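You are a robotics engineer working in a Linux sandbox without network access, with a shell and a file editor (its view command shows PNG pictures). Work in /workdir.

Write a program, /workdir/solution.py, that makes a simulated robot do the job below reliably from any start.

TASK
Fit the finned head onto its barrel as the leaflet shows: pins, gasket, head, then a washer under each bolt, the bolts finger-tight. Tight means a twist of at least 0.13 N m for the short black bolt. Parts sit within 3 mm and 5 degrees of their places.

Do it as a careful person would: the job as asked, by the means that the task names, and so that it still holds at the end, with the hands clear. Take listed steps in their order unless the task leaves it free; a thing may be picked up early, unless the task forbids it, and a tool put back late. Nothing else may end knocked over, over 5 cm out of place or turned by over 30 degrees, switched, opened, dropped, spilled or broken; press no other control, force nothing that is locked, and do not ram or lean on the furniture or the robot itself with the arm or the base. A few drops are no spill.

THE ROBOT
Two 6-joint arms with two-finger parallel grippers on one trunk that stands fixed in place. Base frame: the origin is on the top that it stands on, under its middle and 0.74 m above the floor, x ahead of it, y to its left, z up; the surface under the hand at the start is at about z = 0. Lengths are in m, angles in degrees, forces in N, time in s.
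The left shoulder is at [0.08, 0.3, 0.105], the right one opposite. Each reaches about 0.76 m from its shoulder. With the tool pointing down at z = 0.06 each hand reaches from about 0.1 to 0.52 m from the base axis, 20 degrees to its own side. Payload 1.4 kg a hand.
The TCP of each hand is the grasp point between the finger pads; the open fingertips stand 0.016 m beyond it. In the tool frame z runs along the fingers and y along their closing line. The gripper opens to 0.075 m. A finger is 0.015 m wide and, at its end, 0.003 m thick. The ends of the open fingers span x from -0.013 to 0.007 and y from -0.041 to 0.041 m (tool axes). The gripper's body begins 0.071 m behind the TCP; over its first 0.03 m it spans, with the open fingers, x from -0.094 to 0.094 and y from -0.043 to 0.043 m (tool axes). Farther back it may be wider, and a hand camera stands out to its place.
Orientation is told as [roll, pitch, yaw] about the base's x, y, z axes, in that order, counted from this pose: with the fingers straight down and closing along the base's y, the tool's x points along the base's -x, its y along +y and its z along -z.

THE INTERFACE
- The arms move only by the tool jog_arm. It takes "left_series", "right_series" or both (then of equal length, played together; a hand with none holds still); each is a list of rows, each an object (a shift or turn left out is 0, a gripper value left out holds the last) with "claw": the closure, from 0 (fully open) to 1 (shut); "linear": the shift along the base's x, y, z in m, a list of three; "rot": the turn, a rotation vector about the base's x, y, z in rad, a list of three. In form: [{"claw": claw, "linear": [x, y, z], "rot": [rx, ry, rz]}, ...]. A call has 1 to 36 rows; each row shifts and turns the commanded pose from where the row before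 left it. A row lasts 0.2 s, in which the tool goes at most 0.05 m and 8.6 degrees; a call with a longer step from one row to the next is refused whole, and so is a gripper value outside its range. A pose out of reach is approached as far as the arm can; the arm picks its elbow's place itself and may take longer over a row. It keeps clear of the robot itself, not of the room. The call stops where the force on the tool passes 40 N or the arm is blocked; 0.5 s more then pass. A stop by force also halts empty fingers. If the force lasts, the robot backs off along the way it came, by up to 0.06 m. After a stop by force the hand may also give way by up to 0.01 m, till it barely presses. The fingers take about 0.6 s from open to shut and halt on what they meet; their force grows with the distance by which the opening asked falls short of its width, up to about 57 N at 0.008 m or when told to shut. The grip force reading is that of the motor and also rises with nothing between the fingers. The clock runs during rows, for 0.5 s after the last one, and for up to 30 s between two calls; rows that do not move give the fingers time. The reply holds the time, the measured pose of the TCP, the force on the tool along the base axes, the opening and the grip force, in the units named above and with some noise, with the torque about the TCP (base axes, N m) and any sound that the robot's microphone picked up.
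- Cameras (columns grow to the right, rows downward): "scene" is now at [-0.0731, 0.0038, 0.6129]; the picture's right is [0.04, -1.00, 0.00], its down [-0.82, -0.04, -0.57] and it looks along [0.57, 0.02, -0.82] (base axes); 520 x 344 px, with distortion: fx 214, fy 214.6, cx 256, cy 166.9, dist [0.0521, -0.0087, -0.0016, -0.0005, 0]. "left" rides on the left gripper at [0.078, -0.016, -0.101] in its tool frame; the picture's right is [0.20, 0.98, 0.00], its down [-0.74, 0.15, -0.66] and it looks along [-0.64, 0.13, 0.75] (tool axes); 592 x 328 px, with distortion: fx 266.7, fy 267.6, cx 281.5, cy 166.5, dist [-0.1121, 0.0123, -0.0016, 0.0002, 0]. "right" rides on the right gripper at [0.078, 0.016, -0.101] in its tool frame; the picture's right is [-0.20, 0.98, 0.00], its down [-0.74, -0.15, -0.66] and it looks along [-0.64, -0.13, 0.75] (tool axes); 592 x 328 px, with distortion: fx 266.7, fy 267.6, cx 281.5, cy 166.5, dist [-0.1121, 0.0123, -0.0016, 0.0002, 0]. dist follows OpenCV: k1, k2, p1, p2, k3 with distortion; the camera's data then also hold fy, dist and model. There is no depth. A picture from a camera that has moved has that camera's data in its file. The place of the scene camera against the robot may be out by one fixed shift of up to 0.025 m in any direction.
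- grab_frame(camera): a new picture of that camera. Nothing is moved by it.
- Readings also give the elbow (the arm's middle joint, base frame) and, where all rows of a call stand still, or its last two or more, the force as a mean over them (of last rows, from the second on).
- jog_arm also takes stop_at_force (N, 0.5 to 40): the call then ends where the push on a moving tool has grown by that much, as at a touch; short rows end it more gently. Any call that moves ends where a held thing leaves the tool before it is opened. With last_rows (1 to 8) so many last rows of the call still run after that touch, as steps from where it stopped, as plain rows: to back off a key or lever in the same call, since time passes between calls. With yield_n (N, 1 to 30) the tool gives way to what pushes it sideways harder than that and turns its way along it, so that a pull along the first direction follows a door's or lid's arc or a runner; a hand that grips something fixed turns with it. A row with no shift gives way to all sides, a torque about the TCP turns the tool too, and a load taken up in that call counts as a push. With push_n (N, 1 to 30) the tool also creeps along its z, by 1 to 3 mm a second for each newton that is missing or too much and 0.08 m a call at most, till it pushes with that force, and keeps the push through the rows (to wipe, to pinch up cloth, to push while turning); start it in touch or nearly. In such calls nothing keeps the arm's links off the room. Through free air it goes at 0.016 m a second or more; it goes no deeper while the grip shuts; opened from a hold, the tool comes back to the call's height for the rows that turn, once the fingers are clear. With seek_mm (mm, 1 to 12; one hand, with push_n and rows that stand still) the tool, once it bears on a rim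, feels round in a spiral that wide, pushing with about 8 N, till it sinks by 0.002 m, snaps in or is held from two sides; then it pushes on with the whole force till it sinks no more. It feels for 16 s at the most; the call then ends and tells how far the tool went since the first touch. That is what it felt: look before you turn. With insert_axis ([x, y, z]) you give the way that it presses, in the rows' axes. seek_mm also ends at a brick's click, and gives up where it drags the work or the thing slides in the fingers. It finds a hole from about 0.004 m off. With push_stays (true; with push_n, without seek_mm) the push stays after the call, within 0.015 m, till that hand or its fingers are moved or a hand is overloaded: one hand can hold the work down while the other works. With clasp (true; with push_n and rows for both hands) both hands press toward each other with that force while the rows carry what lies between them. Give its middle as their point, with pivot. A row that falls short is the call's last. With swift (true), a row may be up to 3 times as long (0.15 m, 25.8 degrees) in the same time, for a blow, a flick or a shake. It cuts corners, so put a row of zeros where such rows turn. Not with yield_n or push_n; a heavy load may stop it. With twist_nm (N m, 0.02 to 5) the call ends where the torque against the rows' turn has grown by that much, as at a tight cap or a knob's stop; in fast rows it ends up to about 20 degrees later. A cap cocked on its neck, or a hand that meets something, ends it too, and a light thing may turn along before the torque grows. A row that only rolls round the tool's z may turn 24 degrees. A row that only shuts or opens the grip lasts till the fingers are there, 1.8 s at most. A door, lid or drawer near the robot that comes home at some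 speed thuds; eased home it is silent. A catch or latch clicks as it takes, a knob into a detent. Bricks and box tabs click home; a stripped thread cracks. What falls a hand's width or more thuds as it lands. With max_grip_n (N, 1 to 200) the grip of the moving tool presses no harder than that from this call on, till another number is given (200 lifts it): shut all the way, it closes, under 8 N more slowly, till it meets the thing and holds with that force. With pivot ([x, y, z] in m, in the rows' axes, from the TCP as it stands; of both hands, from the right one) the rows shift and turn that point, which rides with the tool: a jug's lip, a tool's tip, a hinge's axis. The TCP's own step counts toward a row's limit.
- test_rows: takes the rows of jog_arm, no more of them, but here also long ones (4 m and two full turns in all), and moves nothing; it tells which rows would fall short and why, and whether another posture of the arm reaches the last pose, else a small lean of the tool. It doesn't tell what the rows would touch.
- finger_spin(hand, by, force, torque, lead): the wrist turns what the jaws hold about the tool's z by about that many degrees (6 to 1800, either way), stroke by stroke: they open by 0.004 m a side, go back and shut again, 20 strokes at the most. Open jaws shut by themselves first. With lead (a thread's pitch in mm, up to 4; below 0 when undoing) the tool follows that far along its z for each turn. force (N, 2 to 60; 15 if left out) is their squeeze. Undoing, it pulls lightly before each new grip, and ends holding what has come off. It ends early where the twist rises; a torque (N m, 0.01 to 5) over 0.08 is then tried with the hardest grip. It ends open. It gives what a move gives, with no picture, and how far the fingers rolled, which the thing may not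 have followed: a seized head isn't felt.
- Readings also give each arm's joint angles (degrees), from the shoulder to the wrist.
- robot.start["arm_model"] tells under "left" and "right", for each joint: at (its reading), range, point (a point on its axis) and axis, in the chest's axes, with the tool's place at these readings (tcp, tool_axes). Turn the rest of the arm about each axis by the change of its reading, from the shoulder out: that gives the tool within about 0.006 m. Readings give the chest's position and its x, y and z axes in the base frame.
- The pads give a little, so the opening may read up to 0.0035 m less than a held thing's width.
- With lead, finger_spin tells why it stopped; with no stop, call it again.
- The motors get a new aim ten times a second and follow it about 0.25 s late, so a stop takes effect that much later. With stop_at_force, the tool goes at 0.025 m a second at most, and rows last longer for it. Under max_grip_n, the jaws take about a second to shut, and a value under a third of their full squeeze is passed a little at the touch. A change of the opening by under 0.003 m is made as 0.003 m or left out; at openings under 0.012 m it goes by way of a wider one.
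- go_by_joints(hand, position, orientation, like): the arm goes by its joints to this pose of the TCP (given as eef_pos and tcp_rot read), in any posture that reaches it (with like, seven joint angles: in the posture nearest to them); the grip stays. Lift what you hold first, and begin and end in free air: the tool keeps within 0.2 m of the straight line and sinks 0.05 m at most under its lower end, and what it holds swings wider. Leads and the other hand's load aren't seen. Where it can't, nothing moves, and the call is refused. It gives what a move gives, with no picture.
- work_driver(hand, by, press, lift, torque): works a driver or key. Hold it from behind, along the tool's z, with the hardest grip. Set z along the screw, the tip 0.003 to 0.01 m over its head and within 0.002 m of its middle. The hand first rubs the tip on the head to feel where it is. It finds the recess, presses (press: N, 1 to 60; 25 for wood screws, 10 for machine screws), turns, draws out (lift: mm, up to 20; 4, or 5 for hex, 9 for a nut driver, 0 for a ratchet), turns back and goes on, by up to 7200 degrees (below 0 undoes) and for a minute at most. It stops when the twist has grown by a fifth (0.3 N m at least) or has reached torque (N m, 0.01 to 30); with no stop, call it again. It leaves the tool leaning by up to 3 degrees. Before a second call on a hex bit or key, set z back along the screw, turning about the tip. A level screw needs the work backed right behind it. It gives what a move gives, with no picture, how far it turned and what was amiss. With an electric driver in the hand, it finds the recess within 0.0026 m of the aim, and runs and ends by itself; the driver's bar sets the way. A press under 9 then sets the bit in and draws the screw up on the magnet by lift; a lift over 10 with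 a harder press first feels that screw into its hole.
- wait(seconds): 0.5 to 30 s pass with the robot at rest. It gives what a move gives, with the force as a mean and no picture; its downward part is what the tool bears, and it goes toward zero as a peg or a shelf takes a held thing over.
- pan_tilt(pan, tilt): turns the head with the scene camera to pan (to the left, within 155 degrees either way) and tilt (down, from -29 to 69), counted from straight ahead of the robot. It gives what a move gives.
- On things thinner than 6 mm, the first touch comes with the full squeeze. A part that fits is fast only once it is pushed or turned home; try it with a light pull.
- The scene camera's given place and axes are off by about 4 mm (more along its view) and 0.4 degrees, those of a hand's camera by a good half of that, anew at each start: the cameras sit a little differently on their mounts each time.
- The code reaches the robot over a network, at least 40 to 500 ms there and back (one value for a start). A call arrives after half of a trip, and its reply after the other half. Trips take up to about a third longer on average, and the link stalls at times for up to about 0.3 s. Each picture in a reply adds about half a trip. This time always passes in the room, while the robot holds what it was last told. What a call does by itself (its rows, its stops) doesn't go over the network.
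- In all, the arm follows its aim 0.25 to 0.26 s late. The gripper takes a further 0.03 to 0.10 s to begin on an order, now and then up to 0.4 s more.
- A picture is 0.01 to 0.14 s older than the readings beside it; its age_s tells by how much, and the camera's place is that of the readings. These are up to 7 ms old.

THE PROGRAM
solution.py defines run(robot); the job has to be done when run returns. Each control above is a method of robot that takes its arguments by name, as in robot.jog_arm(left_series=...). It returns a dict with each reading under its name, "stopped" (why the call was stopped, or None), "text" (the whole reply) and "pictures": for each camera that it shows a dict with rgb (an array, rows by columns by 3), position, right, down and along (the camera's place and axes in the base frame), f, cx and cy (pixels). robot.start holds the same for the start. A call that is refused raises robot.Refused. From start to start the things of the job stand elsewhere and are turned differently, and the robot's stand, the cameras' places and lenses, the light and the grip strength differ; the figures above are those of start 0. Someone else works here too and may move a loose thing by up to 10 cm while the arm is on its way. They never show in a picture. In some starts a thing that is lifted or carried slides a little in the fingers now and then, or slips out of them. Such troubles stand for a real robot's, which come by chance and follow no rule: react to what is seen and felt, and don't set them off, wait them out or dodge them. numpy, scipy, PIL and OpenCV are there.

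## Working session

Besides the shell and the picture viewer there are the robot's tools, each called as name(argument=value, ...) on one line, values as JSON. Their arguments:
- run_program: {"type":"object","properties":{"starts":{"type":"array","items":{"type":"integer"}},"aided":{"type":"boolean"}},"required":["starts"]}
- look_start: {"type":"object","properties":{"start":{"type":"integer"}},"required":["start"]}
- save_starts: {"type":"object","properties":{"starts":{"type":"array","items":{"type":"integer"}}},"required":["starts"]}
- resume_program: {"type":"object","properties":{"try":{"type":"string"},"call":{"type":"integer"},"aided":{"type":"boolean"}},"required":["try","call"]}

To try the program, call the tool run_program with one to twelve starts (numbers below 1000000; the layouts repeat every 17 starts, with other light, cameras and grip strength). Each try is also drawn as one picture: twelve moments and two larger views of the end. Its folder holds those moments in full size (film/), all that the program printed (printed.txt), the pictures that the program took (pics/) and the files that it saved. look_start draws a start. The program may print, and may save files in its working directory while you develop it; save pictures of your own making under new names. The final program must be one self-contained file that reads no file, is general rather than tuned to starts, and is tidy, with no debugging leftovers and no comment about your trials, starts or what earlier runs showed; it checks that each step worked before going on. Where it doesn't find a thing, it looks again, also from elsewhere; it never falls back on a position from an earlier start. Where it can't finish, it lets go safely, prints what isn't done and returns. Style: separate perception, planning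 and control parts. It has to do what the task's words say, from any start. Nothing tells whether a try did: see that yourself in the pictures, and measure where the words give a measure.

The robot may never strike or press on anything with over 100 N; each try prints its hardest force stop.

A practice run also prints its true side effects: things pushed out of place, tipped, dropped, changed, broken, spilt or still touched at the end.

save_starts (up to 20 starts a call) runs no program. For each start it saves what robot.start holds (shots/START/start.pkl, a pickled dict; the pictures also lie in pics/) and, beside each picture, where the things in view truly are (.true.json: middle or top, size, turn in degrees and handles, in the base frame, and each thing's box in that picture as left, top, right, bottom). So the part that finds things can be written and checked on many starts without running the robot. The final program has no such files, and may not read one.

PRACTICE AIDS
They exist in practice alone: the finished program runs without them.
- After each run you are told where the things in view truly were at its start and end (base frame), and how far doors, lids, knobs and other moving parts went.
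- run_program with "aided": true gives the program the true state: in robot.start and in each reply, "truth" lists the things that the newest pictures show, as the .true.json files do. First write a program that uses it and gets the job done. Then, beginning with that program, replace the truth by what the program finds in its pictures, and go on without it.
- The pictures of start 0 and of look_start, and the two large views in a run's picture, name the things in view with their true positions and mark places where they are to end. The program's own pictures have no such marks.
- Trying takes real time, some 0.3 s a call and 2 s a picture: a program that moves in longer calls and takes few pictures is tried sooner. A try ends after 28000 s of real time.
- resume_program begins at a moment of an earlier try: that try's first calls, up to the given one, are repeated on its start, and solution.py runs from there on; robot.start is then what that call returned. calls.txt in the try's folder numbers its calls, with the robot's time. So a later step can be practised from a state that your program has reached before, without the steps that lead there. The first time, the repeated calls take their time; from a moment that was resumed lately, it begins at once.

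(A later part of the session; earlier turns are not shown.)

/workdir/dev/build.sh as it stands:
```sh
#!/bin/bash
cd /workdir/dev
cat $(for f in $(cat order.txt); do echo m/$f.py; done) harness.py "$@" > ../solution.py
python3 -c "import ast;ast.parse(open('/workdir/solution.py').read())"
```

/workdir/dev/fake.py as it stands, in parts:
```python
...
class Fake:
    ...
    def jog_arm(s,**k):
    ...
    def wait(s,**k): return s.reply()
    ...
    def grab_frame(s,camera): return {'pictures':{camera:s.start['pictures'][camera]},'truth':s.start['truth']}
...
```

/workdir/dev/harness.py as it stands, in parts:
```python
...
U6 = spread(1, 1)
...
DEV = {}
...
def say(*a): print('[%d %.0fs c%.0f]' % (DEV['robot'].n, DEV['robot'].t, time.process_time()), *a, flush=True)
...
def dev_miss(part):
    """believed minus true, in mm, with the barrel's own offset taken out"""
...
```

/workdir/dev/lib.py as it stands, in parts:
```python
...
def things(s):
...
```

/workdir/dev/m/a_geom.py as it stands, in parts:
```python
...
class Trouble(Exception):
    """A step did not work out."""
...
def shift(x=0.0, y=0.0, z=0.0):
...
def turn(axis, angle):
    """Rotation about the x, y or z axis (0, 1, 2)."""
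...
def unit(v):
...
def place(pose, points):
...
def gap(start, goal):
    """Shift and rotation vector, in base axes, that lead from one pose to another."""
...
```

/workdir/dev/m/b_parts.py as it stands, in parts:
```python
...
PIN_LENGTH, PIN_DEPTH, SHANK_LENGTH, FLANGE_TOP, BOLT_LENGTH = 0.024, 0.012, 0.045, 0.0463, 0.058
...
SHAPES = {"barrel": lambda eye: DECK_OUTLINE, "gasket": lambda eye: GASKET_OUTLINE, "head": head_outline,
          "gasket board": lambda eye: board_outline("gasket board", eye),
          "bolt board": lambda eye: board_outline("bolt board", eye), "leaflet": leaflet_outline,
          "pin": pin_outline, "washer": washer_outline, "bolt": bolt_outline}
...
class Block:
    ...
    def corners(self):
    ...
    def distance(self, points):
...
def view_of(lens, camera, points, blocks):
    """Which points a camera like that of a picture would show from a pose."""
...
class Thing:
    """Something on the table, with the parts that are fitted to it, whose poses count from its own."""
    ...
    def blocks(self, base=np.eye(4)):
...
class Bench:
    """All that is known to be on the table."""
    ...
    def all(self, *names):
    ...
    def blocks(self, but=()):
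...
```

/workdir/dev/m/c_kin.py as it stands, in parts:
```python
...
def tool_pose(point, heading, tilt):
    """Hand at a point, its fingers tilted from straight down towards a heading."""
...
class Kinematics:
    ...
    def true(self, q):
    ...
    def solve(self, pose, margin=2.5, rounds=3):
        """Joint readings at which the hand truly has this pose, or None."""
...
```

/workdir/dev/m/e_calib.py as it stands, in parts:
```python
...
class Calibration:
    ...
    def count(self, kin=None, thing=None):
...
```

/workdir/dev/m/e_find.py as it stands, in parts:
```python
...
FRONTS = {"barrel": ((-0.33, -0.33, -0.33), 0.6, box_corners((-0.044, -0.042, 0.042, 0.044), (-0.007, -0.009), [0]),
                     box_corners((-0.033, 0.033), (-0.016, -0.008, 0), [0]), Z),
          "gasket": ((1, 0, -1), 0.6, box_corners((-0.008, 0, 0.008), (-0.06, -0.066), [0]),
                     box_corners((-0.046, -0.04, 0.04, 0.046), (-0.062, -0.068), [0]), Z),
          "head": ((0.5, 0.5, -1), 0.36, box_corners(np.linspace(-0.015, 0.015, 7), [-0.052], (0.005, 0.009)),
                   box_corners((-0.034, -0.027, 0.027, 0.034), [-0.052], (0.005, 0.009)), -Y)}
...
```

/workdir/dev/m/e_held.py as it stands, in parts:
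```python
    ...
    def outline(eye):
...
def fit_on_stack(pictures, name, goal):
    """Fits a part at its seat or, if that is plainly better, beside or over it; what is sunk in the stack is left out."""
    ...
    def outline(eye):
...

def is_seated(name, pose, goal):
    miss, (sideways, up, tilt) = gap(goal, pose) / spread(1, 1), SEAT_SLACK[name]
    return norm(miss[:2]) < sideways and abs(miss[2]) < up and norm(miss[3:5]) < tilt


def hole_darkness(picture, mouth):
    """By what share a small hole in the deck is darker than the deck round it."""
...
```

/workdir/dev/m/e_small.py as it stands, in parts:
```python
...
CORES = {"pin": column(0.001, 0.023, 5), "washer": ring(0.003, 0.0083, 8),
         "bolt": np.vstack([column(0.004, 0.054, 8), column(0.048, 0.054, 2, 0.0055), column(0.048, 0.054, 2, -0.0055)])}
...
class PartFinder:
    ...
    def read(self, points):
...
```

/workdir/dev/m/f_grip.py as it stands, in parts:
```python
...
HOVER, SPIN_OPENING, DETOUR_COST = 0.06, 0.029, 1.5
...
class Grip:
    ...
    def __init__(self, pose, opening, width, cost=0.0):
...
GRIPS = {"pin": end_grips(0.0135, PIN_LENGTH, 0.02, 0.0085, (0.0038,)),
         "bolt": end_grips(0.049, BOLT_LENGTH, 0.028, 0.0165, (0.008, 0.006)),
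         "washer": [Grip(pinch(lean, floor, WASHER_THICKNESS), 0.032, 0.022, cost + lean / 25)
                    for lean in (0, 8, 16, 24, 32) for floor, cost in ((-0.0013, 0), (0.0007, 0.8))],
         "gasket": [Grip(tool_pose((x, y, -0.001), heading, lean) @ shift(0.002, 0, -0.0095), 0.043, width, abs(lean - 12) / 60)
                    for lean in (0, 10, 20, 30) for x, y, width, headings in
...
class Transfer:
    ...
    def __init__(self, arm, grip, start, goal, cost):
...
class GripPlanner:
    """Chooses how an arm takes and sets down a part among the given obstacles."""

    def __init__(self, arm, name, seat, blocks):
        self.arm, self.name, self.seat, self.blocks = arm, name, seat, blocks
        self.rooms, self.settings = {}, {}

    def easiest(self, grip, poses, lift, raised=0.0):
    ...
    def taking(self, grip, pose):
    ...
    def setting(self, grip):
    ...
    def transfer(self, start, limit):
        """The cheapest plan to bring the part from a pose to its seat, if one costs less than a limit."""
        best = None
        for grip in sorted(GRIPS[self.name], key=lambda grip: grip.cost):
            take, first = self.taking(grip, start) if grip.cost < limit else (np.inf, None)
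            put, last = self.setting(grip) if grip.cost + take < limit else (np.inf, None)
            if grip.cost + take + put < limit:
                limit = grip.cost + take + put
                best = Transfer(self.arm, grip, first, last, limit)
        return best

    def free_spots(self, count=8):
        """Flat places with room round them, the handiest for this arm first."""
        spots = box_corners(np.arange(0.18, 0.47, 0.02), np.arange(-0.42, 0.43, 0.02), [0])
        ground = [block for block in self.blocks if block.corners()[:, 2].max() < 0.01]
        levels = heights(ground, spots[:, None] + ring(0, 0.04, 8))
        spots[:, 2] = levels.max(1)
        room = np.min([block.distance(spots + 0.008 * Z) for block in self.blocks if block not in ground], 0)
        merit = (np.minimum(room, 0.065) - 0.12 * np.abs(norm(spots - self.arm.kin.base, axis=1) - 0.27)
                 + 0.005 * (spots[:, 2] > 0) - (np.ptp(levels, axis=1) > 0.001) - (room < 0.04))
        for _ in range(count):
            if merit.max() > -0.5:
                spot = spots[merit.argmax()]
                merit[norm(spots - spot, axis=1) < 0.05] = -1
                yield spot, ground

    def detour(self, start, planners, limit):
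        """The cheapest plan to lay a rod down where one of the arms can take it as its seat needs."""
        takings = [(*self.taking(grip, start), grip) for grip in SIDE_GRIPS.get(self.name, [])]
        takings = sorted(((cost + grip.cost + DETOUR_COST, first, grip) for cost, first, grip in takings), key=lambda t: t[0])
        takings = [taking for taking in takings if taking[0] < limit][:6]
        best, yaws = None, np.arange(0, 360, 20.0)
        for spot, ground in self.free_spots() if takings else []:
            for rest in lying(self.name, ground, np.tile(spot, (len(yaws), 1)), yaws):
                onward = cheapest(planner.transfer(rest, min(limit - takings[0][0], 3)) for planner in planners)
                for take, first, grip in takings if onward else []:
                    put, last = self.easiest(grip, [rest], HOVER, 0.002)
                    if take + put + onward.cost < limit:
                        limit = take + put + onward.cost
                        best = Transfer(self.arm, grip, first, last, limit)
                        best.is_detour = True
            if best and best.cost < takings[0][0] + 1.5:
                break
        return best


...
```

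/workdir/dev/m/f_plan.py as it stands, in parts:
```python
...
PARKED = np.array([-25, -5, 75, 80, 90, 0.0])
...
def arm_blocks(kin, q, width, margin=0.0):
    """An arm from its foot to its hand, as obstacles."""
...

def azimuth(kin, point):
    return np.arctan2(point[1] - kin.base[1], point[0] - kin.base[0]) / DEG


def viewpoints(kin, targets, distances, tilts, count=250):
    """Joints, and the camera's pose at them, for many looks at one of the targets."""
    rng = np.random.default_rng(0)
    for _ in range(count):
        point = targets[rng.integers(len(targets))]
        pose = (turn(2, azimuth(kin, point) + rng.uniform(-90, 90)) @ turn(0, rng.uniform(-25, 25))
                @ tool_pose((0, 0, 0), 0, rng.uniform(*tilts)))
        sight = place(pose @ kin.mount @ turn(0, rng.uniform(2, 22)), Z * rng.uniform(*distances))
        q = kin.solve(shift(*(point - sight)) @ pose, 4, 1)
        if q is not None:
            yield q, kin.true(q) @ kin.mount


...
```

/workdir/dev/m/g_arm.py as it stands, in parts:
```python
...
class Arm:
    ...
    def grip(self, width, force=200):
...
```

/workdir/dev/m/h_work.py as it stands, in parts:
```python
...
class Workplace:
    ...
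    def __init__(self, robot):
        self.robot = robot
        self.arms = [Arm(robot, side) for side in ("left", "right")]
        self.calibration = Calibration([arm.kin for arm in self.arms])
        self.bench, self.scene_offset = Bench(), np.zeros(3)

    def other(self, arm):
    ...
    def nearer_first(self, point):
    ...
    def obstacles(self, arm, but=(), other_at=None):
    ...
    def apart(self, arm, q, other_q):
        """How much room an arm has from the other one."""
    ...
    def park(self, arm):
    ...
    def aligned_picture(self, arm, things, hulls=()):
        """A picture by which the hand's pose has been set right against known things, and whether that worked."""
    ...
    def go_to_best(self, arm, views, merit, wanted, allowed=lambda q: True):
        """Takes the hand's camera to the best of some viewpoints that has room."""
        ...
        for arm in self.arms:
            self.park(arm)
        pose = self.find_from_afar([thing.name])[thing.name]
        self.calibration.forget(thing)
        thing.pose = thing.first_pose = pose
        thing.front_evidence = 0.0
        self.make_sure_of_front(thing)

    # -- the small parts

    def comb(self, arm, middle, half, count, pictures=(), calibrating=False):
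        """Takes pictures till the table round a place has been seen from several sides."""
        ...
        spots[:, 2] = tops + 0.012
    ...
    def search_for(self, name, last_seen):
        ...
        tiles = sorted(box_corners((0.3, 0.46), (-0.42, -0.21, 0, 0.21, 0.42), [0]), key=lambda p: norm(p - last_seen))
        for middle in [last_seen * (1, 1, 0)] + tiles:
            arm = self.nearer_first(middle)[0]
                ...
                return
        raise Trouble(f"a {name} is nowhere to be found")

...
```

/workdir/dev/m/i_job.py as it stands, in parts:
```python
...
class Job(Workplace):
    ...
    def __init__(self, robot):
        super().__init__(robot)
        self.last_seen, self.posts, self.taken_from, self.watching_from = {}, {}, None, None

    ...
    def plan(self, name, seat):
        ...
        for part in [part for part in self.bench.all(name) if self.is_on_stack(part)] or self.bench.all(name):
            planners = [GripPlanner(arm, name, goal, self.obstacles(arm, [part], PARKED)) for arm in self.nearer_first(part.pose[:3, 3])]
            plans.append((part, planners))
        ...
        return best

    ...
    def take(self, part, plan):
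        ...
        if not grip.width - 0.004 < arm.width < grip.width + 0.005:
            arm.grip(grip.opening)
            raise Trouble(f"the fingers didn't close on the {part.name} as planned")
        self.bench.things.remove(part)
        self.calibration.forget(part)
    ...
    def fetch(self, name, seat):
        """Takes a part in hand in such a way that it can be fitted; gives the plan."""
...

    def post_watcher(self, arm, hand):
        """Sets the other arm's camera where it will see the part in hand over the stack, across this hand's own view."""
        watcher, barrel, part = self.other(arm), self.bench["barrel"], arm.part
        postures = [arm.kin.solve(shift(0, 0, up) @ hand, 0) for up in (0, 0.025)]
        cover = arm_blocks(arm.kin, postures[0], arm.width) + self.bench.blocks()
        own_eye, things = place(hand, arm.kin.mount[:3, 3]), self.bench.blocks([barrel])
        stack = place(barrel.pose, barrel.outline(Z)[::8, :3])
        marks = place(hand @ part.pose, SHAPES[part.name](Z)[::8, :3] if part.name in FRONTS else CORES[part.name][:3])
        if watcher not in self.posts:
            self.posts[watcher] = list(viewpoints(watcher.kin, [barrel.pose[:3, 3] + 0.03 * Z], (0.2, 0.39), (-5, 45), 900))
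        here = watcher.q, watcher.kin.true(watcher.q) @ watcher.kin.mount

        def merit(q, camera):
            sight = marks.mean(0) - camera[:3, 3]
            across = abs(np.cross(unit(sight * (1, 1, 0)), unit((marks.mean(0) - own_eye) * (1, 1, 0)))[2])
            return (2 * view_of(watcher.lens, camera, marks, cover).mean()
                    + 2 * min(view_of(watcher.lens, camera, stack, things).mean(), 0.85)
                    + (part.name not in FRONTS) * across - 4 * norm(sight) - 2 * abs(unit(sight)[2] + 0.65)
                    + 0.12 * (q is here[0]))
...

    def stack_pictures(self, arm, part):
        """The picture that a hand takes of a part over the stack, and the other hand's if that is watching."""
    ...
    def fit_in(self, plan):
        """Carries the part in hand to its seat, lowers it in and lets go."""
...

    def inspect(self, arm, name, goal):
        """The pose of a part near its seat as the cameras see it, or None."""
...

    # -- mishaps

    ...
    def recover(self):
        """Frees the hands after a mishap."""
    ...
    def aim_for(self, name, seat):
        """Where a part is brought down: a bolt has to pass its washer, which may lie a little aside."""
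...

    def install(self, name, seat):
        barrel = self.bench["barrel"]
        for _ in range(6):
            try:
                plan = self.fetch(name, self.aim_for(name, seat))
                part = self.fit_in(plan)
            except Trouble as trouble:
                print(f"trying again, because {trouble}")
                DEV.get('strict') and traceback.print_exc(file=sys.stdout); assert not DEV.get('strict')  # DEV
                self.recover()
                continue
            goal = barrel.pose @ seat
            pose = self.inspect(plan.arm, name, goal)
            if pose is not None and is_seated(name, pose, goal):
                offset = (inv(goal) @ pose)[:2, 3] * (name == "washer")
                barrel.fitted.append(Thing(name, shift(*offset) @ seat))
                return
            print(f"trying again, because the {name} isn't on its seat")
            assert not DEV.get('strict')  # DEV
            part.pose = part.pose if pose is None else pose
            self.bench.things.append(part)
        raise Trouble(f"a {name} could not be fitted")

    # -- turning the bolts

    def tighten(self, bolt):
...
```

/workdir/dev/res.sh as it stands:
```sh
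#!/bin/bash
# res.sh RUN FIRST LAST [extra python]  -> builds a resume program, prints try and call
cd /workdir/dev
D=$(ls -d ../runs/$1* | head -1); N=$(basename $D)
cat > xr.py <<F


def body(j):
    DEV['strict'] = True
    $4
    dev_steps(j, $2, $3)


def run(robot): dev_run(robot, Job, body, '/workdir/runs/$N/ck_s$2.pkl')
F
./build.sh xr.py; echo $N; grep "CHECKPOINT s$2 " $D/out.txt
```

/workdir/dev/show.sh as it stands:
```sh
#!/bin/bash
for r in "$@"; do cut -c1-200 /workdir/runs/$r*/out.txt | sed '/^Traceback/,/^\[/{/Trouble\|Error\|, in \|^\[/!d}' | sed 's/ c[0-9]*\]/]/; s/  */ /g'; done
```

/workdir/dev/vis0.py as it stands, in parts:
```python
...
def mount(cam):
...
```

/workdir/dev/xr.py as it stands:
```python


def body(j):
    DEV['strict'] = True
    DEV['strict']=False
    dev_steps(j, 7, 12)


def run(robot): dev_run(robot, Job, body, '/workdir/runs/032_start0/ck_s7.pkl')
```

```bash
cd /workdir/dev; python3 - <<'E'
def sub(p,a,b,n=1):
    s=open(p).read(); assert s.count(a)>=1,(p,a); open(p,'w').write(s.replace(a,b) if n==0 else s.replace(a,b,n))
sub('m/f_plan.py','''    rng = np.random.default_rng(0)
    for _ in range(count):
        point = targets[rng.integers(len(targets))]
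        pose = (turn(2, azimuth(kin, point) + rng.uniform(-90, 90)) @ turn(0, rng.uniform(-25, 25))
                @ tool_pose((0, 0, 0), 0, rng.uniform(*tilts)))
        sight = place(pose @ kin.mount @ turn(0, rng.uniform(2, 22)), Z * rng.uniform(*distances))''','''    for _ in range(count):
        point = targets[RANDOM.integers(len(targets))]
        pose = (turn(2, azimuth(kin, point) + RANDOM.uniform(-90, 90)) @ turn(0, RANDOM.uniform(-25, 25))
                @ tool_pose((0, 0, 0), 0, RANDOM.uniform(*tilts)))
        sight = place(pose @ kin.mount @ turn(0, RANDOM.uniform(2, 22)), Z * RANDOM.uniform(*distances))''')
sub('m/f_plan.py','''def azimuth(kin, point):''','''RANDOM = np.random.default_rng(0)


def azimuth(kin, point):''')
# tabu
sub('m/f_grip.py','''    def __init__(self, arm, name, seat, blocks):
        self.arm, self.name, self.seat, self.blocks = arm, name, seat, blocks
        self.rooms, self.settings = {}, {}
''','''    def __init__(self, arm, name, seat, blocks, failed=()):
        self.arm, self.name, self.seat, self.blocks, self.failed = arm, name, seat, blocks, failed
        self.rooms, self.settings = {}, {}

    def cost(self, grip):
        return grip.cost + 0.6 * sum(plan.arm is self.arm and np.allclose(plan.grip.pose, grip.pose) for plan in self.failed)
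''')
sub('m/f_grip.py','''        for grip in sorted(GRIPS[self.name], key=lambda grip: grip.cost):
            take, first = self.taking(grip, start) if grip.cost < limit else (np.inf, None)
            put, last = self.setting(grip) if grip.cost + take < limit else (np.inf, None)
            if grip.cost + take + put < limit:
                limit = grip.cost + take + put
''','''        for cost, grip in sorted(((self.cost(grip), grip) for grip in GRIPS[self.name]), key=lambda g: g[0]):
            take, first = self.taking(grip, start) if cost < limit else (np.inf, None)
            put, last = self.setting(grip) if cost + take < limit else (np.inf, None)
            if cost + take + put < limit:
                limit = cost + take + put
''')
sub('m/f_grip.py','(cost + grip.cost + DETOUR_COST, first, grip)','(cost + self.cost(grip) + DETOUR_COST, first, grip)')
sub('m/h_work.py','''        for middle in [last_seen * (1, 1, 0)] + tiles:''','''        for middle in ([last_seen * (1, 1, 0)] * 2 + tiles) * 2:''')
sub('m/h_work.py','''raise Trouble(f"a {name} is nowhere to be found")''','''raise Failure(f"a {name} is nowhere to be found")''')
sub('m/h_work.py','''    # -- the small parts
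''','''    def view_stack(self, arm, marks, cover=(), hulls=(), liking=lambda camera: 0, allowed=lambda q: True):
        """An aligned picture from a place where the hand's camera sees both the stack and some points on or over it."""
        barrel = self.bench["barrel"]
        cover, others = [*cover, *self.bench.blocks()], self.bench.blocks([barrel])
        stack = place(barrel.pose, barrel.outline(Z)[::8, :3])
        if arm not in self.posts:
            self.posts[arm] = list(viewpoints(arm.kin, [barrel.pose[:3, 3] + 0.03 * Z], (0.16, 0.39), (-5, 45), 1000))

        def merit(_, camera):
            sight = marks.mean(0) - camera[:3, 3]
            return (2 * view_of(arm.lens, camera, marks, cover).mean()
                    + 2 * min(view_of(arm.lens, camera, stack, others).mean(), 0.85)
                    - 4 * max(norm(sight), 0.17) - 2 * abs(unit(sight)[2] + 0.65) + liking(camera))
        views = self.posts[arm] + [(arm.q, arm.kin.true(arm.q) @ arm.kin.mount)]
        for _ in range(3):
            self.go_to_best(arm, views, merit, 0.03, allowed)
            picture, aligned = self.aligned_picture(arm, [barrel], hulls)
            if aligned:
                say('   view merit %.2f' % merit(0, picture.pose), 'sight', marks.mean(0) - picture.pose[:3, 3])  # DEV
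                return picture
            views = [view for view in views if np.abs(view[0] - arm.q).max() > 20]
        raise Trouble("the barrel isn't where it was")

    # -- the small parts
''')
sub('m/h_work.py','self.bench, self.scene_offset = Bench(), np.zeros(3)','self.bench, self.scene_offset, self.posts = Bench(), np.zeros(3), {}')
s=open('m/i_job.py').read()
a=s.index('    def post_watcher'); b=s.index('    def stack_pictures')
s=s[:a]+'''    def post_watcher(self, arm, hand):
        """Sets the other arm's camera where it will see the part in hand over the stack, across this hand's own view."""
        watcher, part = self.other(arm), arm.part
        postures = [arm.kin.solve(shift(0, 0, up) @ hand, 0) for up in (0, 0.025)]
        marks = place(hand @ part.pose, SHAPES[part.name](Z)[::8, :3] if part.name in FRONTS else CORES[part.name][:3])
        own_eye, here = place(hand, arm.kin.mount[:3, 3]), watcher.kin.true(watcher.q) @ watcher.kin.mount

        def liking(camera):
            rays = unit((marks.mean(0) - [camera[:3, 3], own_eye]) * (1, 1, 0))
            return (part.name not in FRONTS) * abs(np.cross(*rays)[2]) + 0.12 * np.allclose(camera, here)

        def allowed(q):
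            return all(min(self.apart(watcher, q, other_q), self.apart(arm, other_q, q)) > 0.022 for other_q in postures)
        hulls = arm.hulls() + [block.corners() for block in part.blocks(arm.pose)]
        self.view_stack(watcher, marks, arm_blocks(arm.kin, postures[0], arm.width), hulls, liking, allowed)
        self.watching_from = watcher.q

'''+s[b:]
a=s.index('    def inspect'); b=s.index('    # -- mishaps')
s=s[:a]+'''    def seat_pictures(self, name, goal):
        """Pictures of a seat from two sides, with nothing in the way."""
        marks = place(goal, SHAPES[name](Z)[::8, :3])
        marks[:, 2] = np.maximum(marks[:, 2], self.bench["barrel"].blocks()[-1].corners()[:, 2].max() + 0.002)
        arm, pictures = self.nearer_first(goal[:3, 3])[0], []
        self.park(self.other(arm))
        for _ in range(2):
            pictures.append(self.view_stack(arm, marks, liking=lambda camera: sum(
                2 * min(norm(camera[:3, 3] - picture.pose[:3, 3]) / 0.15, 1) for picture in pictures)))
        return pictures

    def inspect(self, name, goal, arm=None):
        """The pose of a part near its seat, or None. What the arm that set it sees is enough if that shows it seated."""
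        if arm:
            pose = find_on_stack(self.stack_pictures(arm, Thing(name, goal))[-1 if name in FRONTS else 0:], name, goal)
            if is_seated(name, pose, goal):
                return pose
        return find_on_stack(self.seat_pictures(name, goal), name, goal)

'''+s[b:]
a=s.index('    def install'); b=s.index('    # -- turning the bolts')
s=s[:a]+'''    def install(self, name, seat):
        barrel, self.failed = self.bench["barrel"], []
        for _ in range(7):
            try:
                plan = self.fetch(name, self.aim_for(name, seat))
                self.failed.append(plan)
                part = self.fit_in(plan)
                self.bench.things.append(part)
                goal = barrel.pose @ seat
                pose = self.inspect(name, goal, plan.arm)
            except Trouble as trouble:
                print(f"trying again, because {trouble}")
                DEV.get('strict') and traceback.print_exc(file=sys.stdout); assert not DEV.get('strict')  # DEV
                self.recover()
                continue
            if is_seated(name, pose, goal):
                self.bench.things.remove(part)
                barrel.fitted.append(Thing(name, shift(*(inv(goal) @ pose)[:2, 3] * (name == "washer")) @ seat))
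                return
            print(f"trying again, because the {name} isn't on its seat")
            assert not DEV.get('strict')  # DEV
            part.pose = part.pose if pose is None else pose
        raise Failure(f"a {name} could not be fitted")

'''+s[b:]
s=s.replace("self.last_seen, self.posts, self.taken_from, self.watching_from = {}, {}, None, None","self.last_seen, self.failed, self.taken_from, self.watching_from = {}, [], None, None")
s=s.replace("planners = [GripPlanner(arm, name, goal, self.obstacles(arm, [part], PARKED)) for arm in self.nearer_first(part.pose[:3, 3])]","""planners = [GripPlanner(arm, name, goal, self.obstacles(arm, [part], PARKED), self.failed)
                        for arm in self.nearer_first(part.pose[:3, 3])]""")
s=s.replace("""            arm.grip(grip.opening)
            raise Trouble(f"the fingers didn't close""","""            arm.grip(grip.opening)
            self.failed.append(plan)
            raise Trouble(f"the fingers didn't close""")
open('m/i_job.py','w').write(s)
s=open('m/e_held.py').read()
s=s.replace('''def is_seated(name, pose, goal):
    miss,''','''def find_on_stack(pictures, name, goal):
    """The pose of a part near its seat, or None. A bright pin hardly shows on the deck, but the dark hole is gone."""
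    fit = fit_on_stack(pictures, name, goal)
    say('   inspect', name, 'score %.2f shown %.2f' % (fit.score, fit.shown), gap(goal, fit.pose) / U6, dev_miss(Thing(name, fit.pose)))  # DEV
    if name == "pin":
        darkness = np.mean([hole_darkness(picture, place(goal, PIN_DEPTH * Z)) for picture in pictures])
        say('   darkness %.2f' % darkness)  # DEV
        return None if darkness > 0.5 else fit.pose if fit.score > 0.6 else goal
    return fit.pose if fit.score > 0.5 else None


def is_seated(name, pose, goal):
    if pose is None:
        return False
    miss,''')
open('m/e_held.py','w').write(s)
E
grep -n "Trouble" m/a_geom.py m/c_kin.py m/d_vision.py; sed -n 1,30p m/a_geom.py
```

```text
m/a_geom.py:20:class Trouble(Exception):
"""Fits the finned head onto its barrel: pins, gasket, head, washers, bolts.

Lengths are in metres and angles in degrees. Poses are 4 x 4 matrices.
"""
import copy
import itertools

import cv2
import numpy as np
from numpy.linalg import inv, norm
from scipy import ndimage
from scipy.spatial import ConvexHull
from scipy.spatial.transform import Rotation

MM = 0.001
DEG = np.pi / 180
X, Y, Z = np.eye(3)


class Trouble(Exception):
    """A step did not work out."""


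# ---------------------------------------------------------------- geometry

def frame(rot=None, pos=(0, 0, 0)):
    pose = np.eye(4)
    if rot is not None:
        pose[:3, :3] = rot
    pose[:3, 3] = pos
```

```bash
cd /workdir/dev; cat > ed.py <<'E'
def sub(p,a,b,n=1):
    p='/workdir/dev/'+p; s=open(p).read(); assert s.count(a)>=1,(p,a); open(p,'w').write(s.replace(a,b) if n==0 else s.replace(a,b,n))
def between(p,a,b,new):
    p='/workdir/dev/'+p; s=open(p).read(); i=s.index(a); k=s.index(b,i) if b else len(s); open(p,'w').write(s[:i]+new+s[k:])
E
python3 - <<'E'
from ed import *
sub('m/a_geom.py','''    """A step did not work out."""
''','''    """A step did not work out, but may at another try."""


class Failure(Exception):
    """The job can't be finished."""
''')
sub('m/h_work.py','marks, cover=(), hulls=()','marks, cover, hulls=()')
sub('m/h_work.py','''        cover, others = [*cover, *self.bench.blocks()], self.bench.blocks([barrel])
        stack = place(barrel.pose, barrel.outline(Z)[::8, :3])
''','''        stack, others = place(barrel.pose, barrel.outline(Z)[::8, :3]), self.bench.blocks([barrel])
''')
sub('m/i_job.py','''        self.view_stack(watcher, marks, arm_blocks(arm.kin, postures[0], arm.width), hulls, liking, allowed)''',
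'''        cover = arm_blocks(arm.kin, postures[0], arm.width) + self.bench.blocks()
        self.view_stack(watcher, marks, cover, hulls, liking, allowed)''')
between('m/i_job.py','    def seat_pictures','    # -- mishaps','''    def seat_pictures(self, part, goal):
        """Pictures of a small part's seat from two sides."""
        marks, cover = place(goal, CORES[part.name]), self.bench.blocks([part])
        marks = marks[np.min([block.distance(marks) for block in cover], 0) > 0]
        arm, pictures = self.nearer_first(goal[:3, 3])[0], []

        def liking(camera):
            return sum(2 * min(norm((camera - picture.pose)[:3, 3]) / 0.15, 1) for picture in pictures)
        self.park(self.other(arm))
        for _ in range(2):
            pictures.append(self.view_stack(arm, marks, cover, liking=liking))
        return pictures

    def inspect(self, arm, part, goal):
        """The pose of a part that an arm has just set on its seat, or None; in doubt it is looked at from elsewhere."""
        pictures = self.stack_pictures(arm, Thing(part.name, goal))
        pose = find_on_stack(pictures[-1:] if part.name in FRONTS else pictures, part.name, goal)
        if part.name in FRONTS or is_seated(part.name, pose, goal):
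            return pose
        return find_on_stack(self.seat_pictures(part, goal), part.name, goal)

''')
sub('m/i_job.py','pose = self.inspect(name, goal, plan.arm)','pose = self.inspect(plan.arm, part, goal)')
E
./res.sh 035 11 16 "DEV['strict']=False"
```

```text
035_start0
[470 827s c17] CHECKPOINT s11 call 470
```

resume_program(try="035_start0", call=177, aided=true)

```text
start 0: the program ran to its end; ended at 713 s after 180 calls; force stops 1, the hardest at 60 N; side effects: none; picture: runs/036_start0/film.png
truly, at the start (base frame, m): finned cylinder barrel middle [0.321, 0.064, 0.045], turned -163.0 degrees; locating pin middle [0.311, 0.442, 0.012], turned -25.0 degrees; locating pin middle [0.44, 0.215, 0.02], turned 163.0 degrees; copper head gasket middle [0.379, 0.336, 0.023], turned -89.0 degrees; finned cylinder head middle [0.279, -0.151, 0.036], turned 166.0 degrees; thick washer middle [0.313, -0.247, 0.018], turned -90.0 degrees; thick washer middle [0.313, -0.297, 0.018], turned -90.0 degrees; thick washer middle [0.373, -0.247, 0.018], turned -90.0 degrees; thick washer middle [0.373, -0.297, 0.018], turned -90.0 degrees; short black bolt middle [0.443, -0.116, 0.037], turned -90.0 degrees; short black bolt middle [0.443, -0.166, 0.037], turned -90.0 degrees; short black bolt middle [0.425, -0.31, 0.016], turned 56.0 degrees; short black bolt middle [0.54, -0.212, 0.008], turned 44.0 degrees; gasket board middle [0.378, 0.301, 0.011], turned -89.0 degrees; bolt board middle [0.368, -0.191, 0.019], turned -90.0 degrees; leaflet middle [0.609, 0.106, 0.133], turned -89.0 degrees
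truly, at the end (base frame, m): finned cylinder barrel middle [0.321, 0.064, 0.045], turned -163.0 degrees; locating pin middle [0.278, 0.059, 0.09], turned -95.0 degrees; locating pin middle [0.36, 0.085, 0.09], turned 149.0 degrees; copper head gasket middle [0.318, 0.075, 0.091], turned -163.0 degrees; finned cylinder head middle [0.462, -0.012, 0.037], turned 23.0 degrees; thick washer middle [0.313, -0.247, 0.018], turned -90.0 degrees; thick washer middle [0.313, -0.297, 0.018], turned -90.0 degrees; thick washer middle [0.373, -0.247, 0.018], turned -90.0 degrees; thick washer middle [0.373, -0.297, 0.018], turned -90.0 degrees; short black bolt middle [0.443, -0.117, 0.037], turned -90.0 degrees; short black bolt middle [0.443, -0.167, 0.037], turned -90.0 degrees; short black bolt middle [0.425, -0.311, 0.016], turned 56.0 degrees; short black bolt middle [0.332, -0.183, 0.016], turned -136.0 degrees; bolt board middle [0.368, -0.192, 0.019], turned -90.0 degrees; gasket board middle [0.378, 0.301, 0.011], turned -89.0 degrees; leaflet middle [0.618, 0.108, 0.133], turned -87.0 degrees
```

resume_program(try="035_start0", call=470, aided=true)

```text
start 0: the program ran to its end; ended at 2251 s after 903 calls; force stops 0; side effects: none; picture: runs/037_start0/film.png
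truly, at the start (base frame, m): finned cylinder barrel middle [0.321, 0.064, 0.045], turned -163.0 degrees; locating pin middle [0.311, 0.442, 0.012], turned -25.0 degrees; locating pin middle [0.44, 0.215, 0.02], turned 163.0 degrees; copper head gasket middle [0.379, 0.336, 0.023], turned -89.0 degrees; finned cylinder head middle [0.279, -0.151, 0.036], turned 166.0 degrees; thick washer middle [0.313, -0.247, 0.018], turned -90.0 degrees; thick washer middle [0.313, -0.297, 0.018], turned -90.0 degrees; thick washer middle [0.373, -0.247, 0.018], turned -90.0 degrees; thick washer middle [0.373, -0.297, 0.018], turned -90.0 degrees; short black bolt middle [0.443, -0.116, 0.037], turned -90.0 degrees; short black bolt middle [0.443, -0.166, 0.037], turned -90.0 degrees; short black bolt middle [0.425, -0.31, 0.016], turned 56.0 degrees; short black bolt middle [0.54, -0.212, 0.008], turned 44.0 degrees; gasket board middle [0.378, 0.301, 0.011], turned -89.0 degrees; bolt board middle [0.368, -0.191, 0.019], turned -90.0 degrees; leaflet middle [0.609, 0.106, 0.133], turned -89.0 degrees
truly, at the end (base frame, m): finned cylinder barrel middle [0.321, 0.064, 0.045], turned -163.0 degrees; copper head gasket middle [0.318, 0.075, 0.091], turned -163.0 degrees; finned cylinder head middle [0.321, 0.065, 0.12], turned -163.0 degrees; thick washer middle [0.348, 0.108, 0.126], turned -77.0 degrees; thick washer middle [0.295, 0.021, 0.126], turned -45.0 degrees; thick washer middle [0.367, 0.043, 0.126], turned -43.0 degrees; thick washer middle [0.282, 0.094, 0.126], turned -46.0 degrees; short black bolt middle [0.367, 0.043, 0.118], turned -64.0 degrees; short black bolt middle [0.295, 0.021, 0.118], turned -54.0 degrees; short black bolt middle [0.347, 0.108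, 0.118], turned -94.0 degrees; short black bolt middle [0.312, -0.16, 0.037], turned 126.0 degrees; bolt board middle [0.368, -0.191, 0.019], turned -90.0 degrees; gasket board middle [0.378, 0.301, 0.011], turned -89.0 degrees; leaflet middle [0.609, 0.106, 0.133], turned -89.0 degrees
```

```bash
cd /workdir/dev; ./show.sh 037 | grep -v "register\|view merit\| miss \|at grip" | cut -c1-140 | head -70
```

```text
[470 0s] ===== 11 bolt 3
[470 0s] PLAN bolt right cost 3.2 detour at [ 548.2 -210.84 8.13] tilt 26 -> 28
[472 836s] look bolt trust 0.84 [-0.26 -0.95 -0.13] {vs true [ 0.3 -1.6 -0.3] tilt 83}
[474 839s] look bolt trust 0.82 [-0.54 -0.14 0.71] {vs true [-0.3 -1.8 0.4] tilt 83}
[476 845s] gripped 0.0159
[486 866s] PLAN bolt right cost 1.0 at [ 313.03 -157.01 16.12] tilt -22 -> 60
[488 872s] look bolt trust 0.98 [ 0.43 0.76 -0.12] {vs true [-0.2 -1.1 -0.3] tilt 83}
[490 875s] look bolt trust 1.11 [-0.01 -0.02 -0.31] {vs true [-0.2 -1.1 -0.6] tilt 83}
[494 883s] gripped 0.0159
[501 901s] measure bolt score 0.71 shown 0.90 [-1.54 -0.18 0.07 -0.1 -0.22 0. ] {vs true [-0.3 -0.4 0.7] tilt 1}
[509 912s] measure bolt score 0.76 shown 0.89 [-1.15 -0.29 0.08 -0.18 -0.29 0. ] {vs true [-0.3 -0.9 1.2] tilt 1}
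[517 922s] measure bolt score 0.74 shown 0.90 [-1.63 -0.23 0. -0.08 0.32 0. ] {vs true [-0.6 -1.5 0.8] tilt 0}
[524 930s] measure bolt score 0.74 shown 0.88 [-1.31 -0.31 0.05 -0.21 -0.14 0. ] {vs true [-0.7 -0.9 1.2] tilt 0}
[525 933s] lowered to 33.4 F [-2.6 -5.4 3.3] [-0.04 0.85] 0.0159
[528 936s] measure bolt score 0.67 shown 0.90 [-1.42 -0.29 0.03 -0.18 0.01 0. ] {vs true [ 0.2 -1.2 1.6] tilt 0}
[533 942s] measure bolt score 0.69 shown 0.88 [-1.39 -0.33 0.08 -0.23 -0.06 0. ] {vs true [-0.3 -1.3 0.8] tilt 0}
[542 953s] measure bolt score 0.71 shown 0.88 [-1.55 -0.32 0.02 -0.21 0.14 0. ] {vs true [-0.1 -1.8 0.7] tilt 1}
[543 957s] lowered to 33.0 F [-2.9 -4.9 1.5] [-0.11 0.56] 0.0159
[546 959s] measure bolt score 0.68 shown 0.89 [-1.48 -0.31 0.06 -0.24 -0.33 0. ] {vs true [-0.3 -1.5 0.9] tilt 1}
[551 965s] measure bolt score 0.73 shown 0.89 [-1.23 -0.38 0.09 -0.28 -0.2 0. ] {vs true [-0.7 -1.3 1. ] tilt 0}
[554 967s] measure bolt score 0.75 shown 0.90 [-1.41 -0.33 0.05 -0.22 0.09 0. ] {vs true [ 0. -1.7 1.1] tilt 1}
[555 971s] lowered to 34.7 F [-1.8 -2. 1.3] [2.88 5.22] 0.0159
[558 973s] measure bolt score 0.70 shown 0.89 [-0.56 -0.43 0.09 -0.34 -0.99 0. ] {vs true [ 0. -1.4 1.4] tilt 1}
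[567 985s] measure bolt score 0.73 shown 0.89 [-0.79 -0.41 0.08 -0.25 -0.15 0. ] {vs true [-0. -1.3 1.2] tilt 1}
[570 988s] measure bolt score 0.73 shown 0.89 [-1.16 -0.34 0.04 -0.2 -0.05 0. ] {vs true [-0.2 -1.6 1.2] tilt 1}
[571 991s] lowered to 34.4 F [-1. -1.6 1.1] [2.81 5.04] 0.0159
[574 993s] measure bolt score 0.74 shown 0.90 [-1.69 -0.32 0.12 -0.27 -0.31 0. ] {vs true [-0.4 -2. 1.6] tilt 1}
[582 1004s] measure bolt score 0.75 shown 0.89 [-1.57 -0.33 0.12 -0.24 0.13 0. ] {vs true [-0.2 -2.1 1.5] tilt 0}
[585 1006s] measure bolt score 0.74 shown 0.89 [-1.49 -0.38 0.13 -0.3 0.24 0. ] {vs true [-0.7 -2. 0.8] tilt 0}
[586 1010s] lowered to 34.4 F [-1.5 -1.5 1.6] [1.99 6.11] 0.0159
[589 1012s] measure bolt score 0.69 shown 0.90 [-1.95 -0.29 0.17 -0.28 -0.34 -0. ] {vs true [-0.1 -1.9 1.7] tilt 0}
[594 1018s] measure bolt score 0.74 shown 0.89 [-1.3 -0.36 0.16 -0.22 0.23 0. ] {vs true [ 0.1 -1.9 0.9] tilt 1}
[595 1022s] lowered to 34.3 F [-2.1 -2.2 2. ] [4.23 5.12] 0.0159
trying again, because the bolt doesn't go in
[604 1042s] PLAN bolt right cost 0.1 at [ 316.96 -164.51 36.99] tilt 22 -> 25
[606 1046s] look bolt trust 0.54 [-0.14 -2.49 -0.26] {vs true [ 0.2 0.2 -0.5] tilt 0}
[608 1049s] look bolt trust 1.08 [-0.61 -1.24 0. ] {vs true [-0.4 -1.1 -0.5] tilt 0}
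[614 1060s] gripped 0.0159
[619 1071s] measure bolt score 0.72 shown 0.77 [ 3.74 0.03 0.57 0.33 -3.05 0.01] {vs true [ 0.2 -0.9 0.3] tilt 3}
[623 1076s] slipped? support 0.51 -> 0.60 [ 4.04 -0.08 1.09 0.1 -3.83 0.01]
[623 1076s] measure bolt score 0.60 shown 0.76 [ 2.3 0.18 -0.19 0.52 -0.67 0.01] {vs true [-0.4 -0.8 -0.8] tilt 1}
[632 1088s] measure bolt score 0.69 shown 0.78 [ 4.05 -0.25 0.17 -0.02 -2.81 0.01] {vs true [-0.1 -0.5 0.5] tilt 1}
[644 1104s] measure bolt score 0.64 shown 0.78 [ 3.44 -0.21 -0.12 0.18 -1.92 0.01] {vs true [ 0. -1.5 -0.3] tilt 1}
[651 1112s] slipped? support 0.40 -> 0.60 [ 4.74 -0.24 0.09 0.14 -3.82 0.02]
[651 1112s] measure bolt score 0.71 shown 0.79 [-0. 0. 0. -0. 0. -0.] {vs true [ 0.1 -0.7 0.2] tilt 1}
[654 1115s] measure bolt score 0.66 shown 0.78 [-0.31 0.02 0.23 -0. 0.35 -0. ] {vs true [ 0.1 -1.4 0.1] tilt 1}
[655 1118s] lowered to 36.8 F [-2.2 -3.2 2.4] [ 0.06 -0.5 ] 0.0159
[658 1120s] measure bolt score 0.74 shown 0.77 [-0.17 0.11 0.3 0.17 0.18 0. ] {vs true [ 0.7 -1.2 0.8] tilt 3}
[664 1128s] measure bolt score 0.76 shown 0.78 [-0.52 -0. 0.25 0.02 0.69 -0. ] {vs true [ 0.4 -0.5 0.3] tilt 1}
[665 1131s] lowered to 36.9 F [-0.5 -1.3 2.6] [1.39 2.39] 0.0159
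[668 1133s] measure bolt score 0.72 shown 0.78 [-0.24 0.11 0.36 0.23 0.29 0. ] {vs true [ 0.4 -1.5 0.8] tilt 2}
[681 1152s] measure bolt score 0.78 shown 0.77 [-0.32 -0.17 0.34 -0.2 0.42 -0. ] {vs true [ 0.6 -0.8 0.5] tilt 1}
[693 1168s] measure bolt score 0.74 shown 0.79 [-0.44 -0.11 0.56 -0.21 0.09 -0. ] {vs true [ 0.7 -1.2 0.1] tilt 1}
[705 1184s] measure bolt score 0.77 shown 0.78 [-0.25 -0.17 0.23 -0.03 0.48 0. ] {vs true [ 0.5 -0.8 0.5] tilt 3}
[714 1195s] measure bolt score 0.68 shown 0.75 [-0.43 -0.11 0.05 0.06 0.99 0. ] {vs true [ 0.2 -0.3 0.2] tilt 2}
[716 1195s] measure bolt score 0.69 shown 0.75 [-0.3 -0.21 0.02 -0.06 0.88 0. ] {vs true [ 0.3 -0.3 0.2] tilt 2}
[717 1200s] lowered to 36.7 F [-1.1 -2.5 6.2] [0.45 0.85] 0.0159
[720 1202s] measure bolt score 0.71 shown 0.77 [-0.52 -0.12 0.27 -0.14 0.75 -0. ] {vs true [ 0. -1.4 0. ] tilt 1}
[730 1215s] measure bolt score 0.70 shown 0.77 [-0.63 -0.12 0.45 -0.09 0.82 -0. ] {vs true [ 0. -0.5 -0.2] tilt 1}
[733 1218s] measure bolt score 0.69 shown 0.77 [-0.63 -0.09 0.51 -0.04 0.79 -0. ] {vs true [ 0.4 -0.7 -0.1] tilt 1}
[739 1224s] measure bolt score 0.66 shown 0.78 [-0.5 -0.08 0.43 -0. 0.65 0. ] {vs true [-0.1 -0.8 0.3] tilt 1}
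[740 1228s] lowered to 36.7 F [-1.7 -3.9 5.2] [-1.18 -2.71] 0.0159
[743 1230s] measure bolt score 0.76 shown 0.78 [-0.32 -0.05 0.36 0.01 0.55 0. ] {vs true [ 0.3 -0.9 0.5] tilt 2}
[751 1241s] measure bolt score 0.68 shown 0.75 [-0.54 -0.19 0.41 -0.18 0.57 -0. ] {vs true [ 0.7 -1.1 -0.3] tilt 0}
[752 1244s] lowered to 36.5 F [ 0.2 -0.3 10.1] [-1.54 0.68] 0.0159
[755 1246s] measure bolt score 0.67 shown 0.78 [-0.36 -0.07 0.32 -0.09 0.47 -0. ] {vs true [ 0.4 -0.7 0.6] tilt 2}
[768 1264s] measure bolt score 0.76 shown 0.75 [-0.38 -0.2 0.33 -0.04 0.25 0. ] {vs true [ 0.4 -1.2 0.4] tilt 1}
[780 1280s] measure bolt score 0.74 shown 0.75 [-0.69 -0.15 0.67 -0.23 0.65 -0. ] {vs true [ 0.7 -0.9 0.1] tilt 2}
[785 1286s] measure bolt score 0.69 shown 0.76 [-0.66 -0.12 0.45 -0.16 0.75 -0. ] {vs true [ 0.2 -0.3 -0.3] tilt 3}
[787 1286s] measure bolt score 0.68 shown 0.75 [-0.62 -0.13 0.46 -0.14 0.76 -0. ] {vs true [ 0.2 -0.4 -0.3] tilt 3}
```

```bash
cd /workdir/dev; cat > ../solution.py <<'E'
import sys, numpy as np
def run(robot):
    sys.stdout=open('out.txt','w')
    def show(r): print(r['time_s'], r['right_eef_pos'], r['right_tcp_rot'], r['right_wrist_force'], r['right_gripper_width'], r['stopped'], '|', [l for l in r['text'].split('\n') if not l.startswith(('left_','right_','chest','head ','time_s'))])
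    def truth():
        r=robot.grab_frame(camera='right')
        for o in r.get('truth',[]):
            if ('bolt' in o['name'] or 'washer' in o['name']) and 'yaw' in o and np.linalg.norm(np.array(o['centre'][:2])-(.275,.086))<.02: print('   ',o['name'],o['centre'],o['tilt'])
    show(robot.wait(seconds=.5)); truth()
    show(robot.jog_arm(right_series=[{}]*4, push_n=4, seek_mm=2.5, insert_axis=[0,0,-1])); truth()
    show(robot.wait(seconds=.5)); truth()
E
```

```text
(no output)
```

resume_program(try="037_start0", call=525, aided=true)

```text
start 0: the program ran to its end; ended at 945 s after 6 calls; force stops 0; side effects: hj bolt3 is still touched; picture: runs/038_start0/film.png
truly, at the start (base frame, m): finned cylinder barrel middle [0.321, 0.064, 0.045], turned -163.0 degrees; locating pin middle [0.311, 0.442, 0.012], turned -25.0 degrees; locating pin middle [0.44, 0.215, 0.02], turned 163.0 degrees; copper head gasket middle [0.379, 0.336, 0.023], turned -89.0 degrees; finned cylinder head middle [0.279, -0.151, 0.036], turned 166.0 degrees; thick washer middle [0.313, -0.247, 0.018], turned -90.0 degrees; thick washer middle [0.313, -0.297, 0.018], turned -90.0 degrees; thick washer middle [0.373, -0.247, 0.018], turned -90.0 degrees; thick washer middle [0.373, -0.297, 0.018], turned -90.0 degrees; short black bolt middle [0.443, -0.116, 0.037], turned -90.0 degrees; short black bolt middle [0.443, -0.166, 0.037], turned -90.0 degrees; short black bolt middle [0.425, -0.31, 0.016], turned 56.0 degrees; short black bolt middle [0.54, -0.212, 0.008], turned 44.0 degrees; gasket board middle [0.378, 0.301, 0.011], turned -89.0 degrees; bolt board middle [0.368, -0.191, 0.019], turned -90.0 degrees; leaflet middle [0.609, 0.106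, 0.133], turned -89.0 degrees
truly, at the end (base frame, m): finned cylinder barrel middle [0.321, 0.064, 0.045], turned -163.0 degrees; copper head gasket middle [0.318, 0.075, 0.091], turned -163.0 degrees; finned cylinder head middle [0.321, 0.064, 0.12], turned -162.0 degrees; thick washer middle [0.347, 0.108, 0.126], turned -76.0 degrees; thick washer middle [0.295, 0.02, 0.126], turned -45.0 degrees; thick washer middle [0.367, 0.043, 0.126], turned -42.0 degrees; thick washer middle [0.274, 0.085, 0.126], turned -28.0 degrees; short black bolt middle [0.367, 0.043, 0.118], turned -64.0 degrees; short black bolt middle [0.295, 0.021, 0.118], turned -54.0 degrees; short black bolt middle [0.347, 0.108, 0.118], turned -94.0 degrees; short black bolt middle [0.275, 0.086, 0.118], turned 159.0 degrees; gasket board middle [0.378, 0.301, 0.011], turned -89.0 degrees; bolt board middle [0.368, -0.191, 0.019], turned -90.0 degrees; leaflet middle [0.609, 0.106, 0.133], turned -89.0 degrees
```

```bash
cd /workdir/dev; cat ../runs/038*/out.txt
```

```text
934.6 [0.2741, 0.0906, 0.1975] [1.2, -60.9, 64.6] [-2.6, -5.7, 2.3] 0.0159 None | []
    thick washer [0.276, 0.088, 0.126] 0
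    short black bolt [0.276, 0.089, 0.152] 1
943.0 [0.2718, 0.0868, 0.1643] [2.5, -65.2, 64.4] [-0.2, -1.1, 1.2] 0.0159 stopped in row 4 (right hand): it sank and bears again, or is held from two sides; the commanded pose is now the measured one | ["right joints allow a turn about the tool's z of: [120.0, -110.0]", 'the right tool went since the first touch: [-0.002, -0.0038, -0.0341]', 'stopped in row 4 (right hand): it sank and bears again, or is held from two sides; the commanded pose is now the measured one']
    thick washer [0.274, 0.085, 0.126] 0
    short black bolt [0.275, 0.086, 0.118] 0
944.5 [0.2715, 0.0869, 0.1644] [2.5, -65.2, 64.5] [0.7, 1.0, -1.0] 0.0159 None | []
    thick washer [0.274, 0.085, 0.126] 0
    short black bolt [0.275, 0.086, 0.118] 0
```

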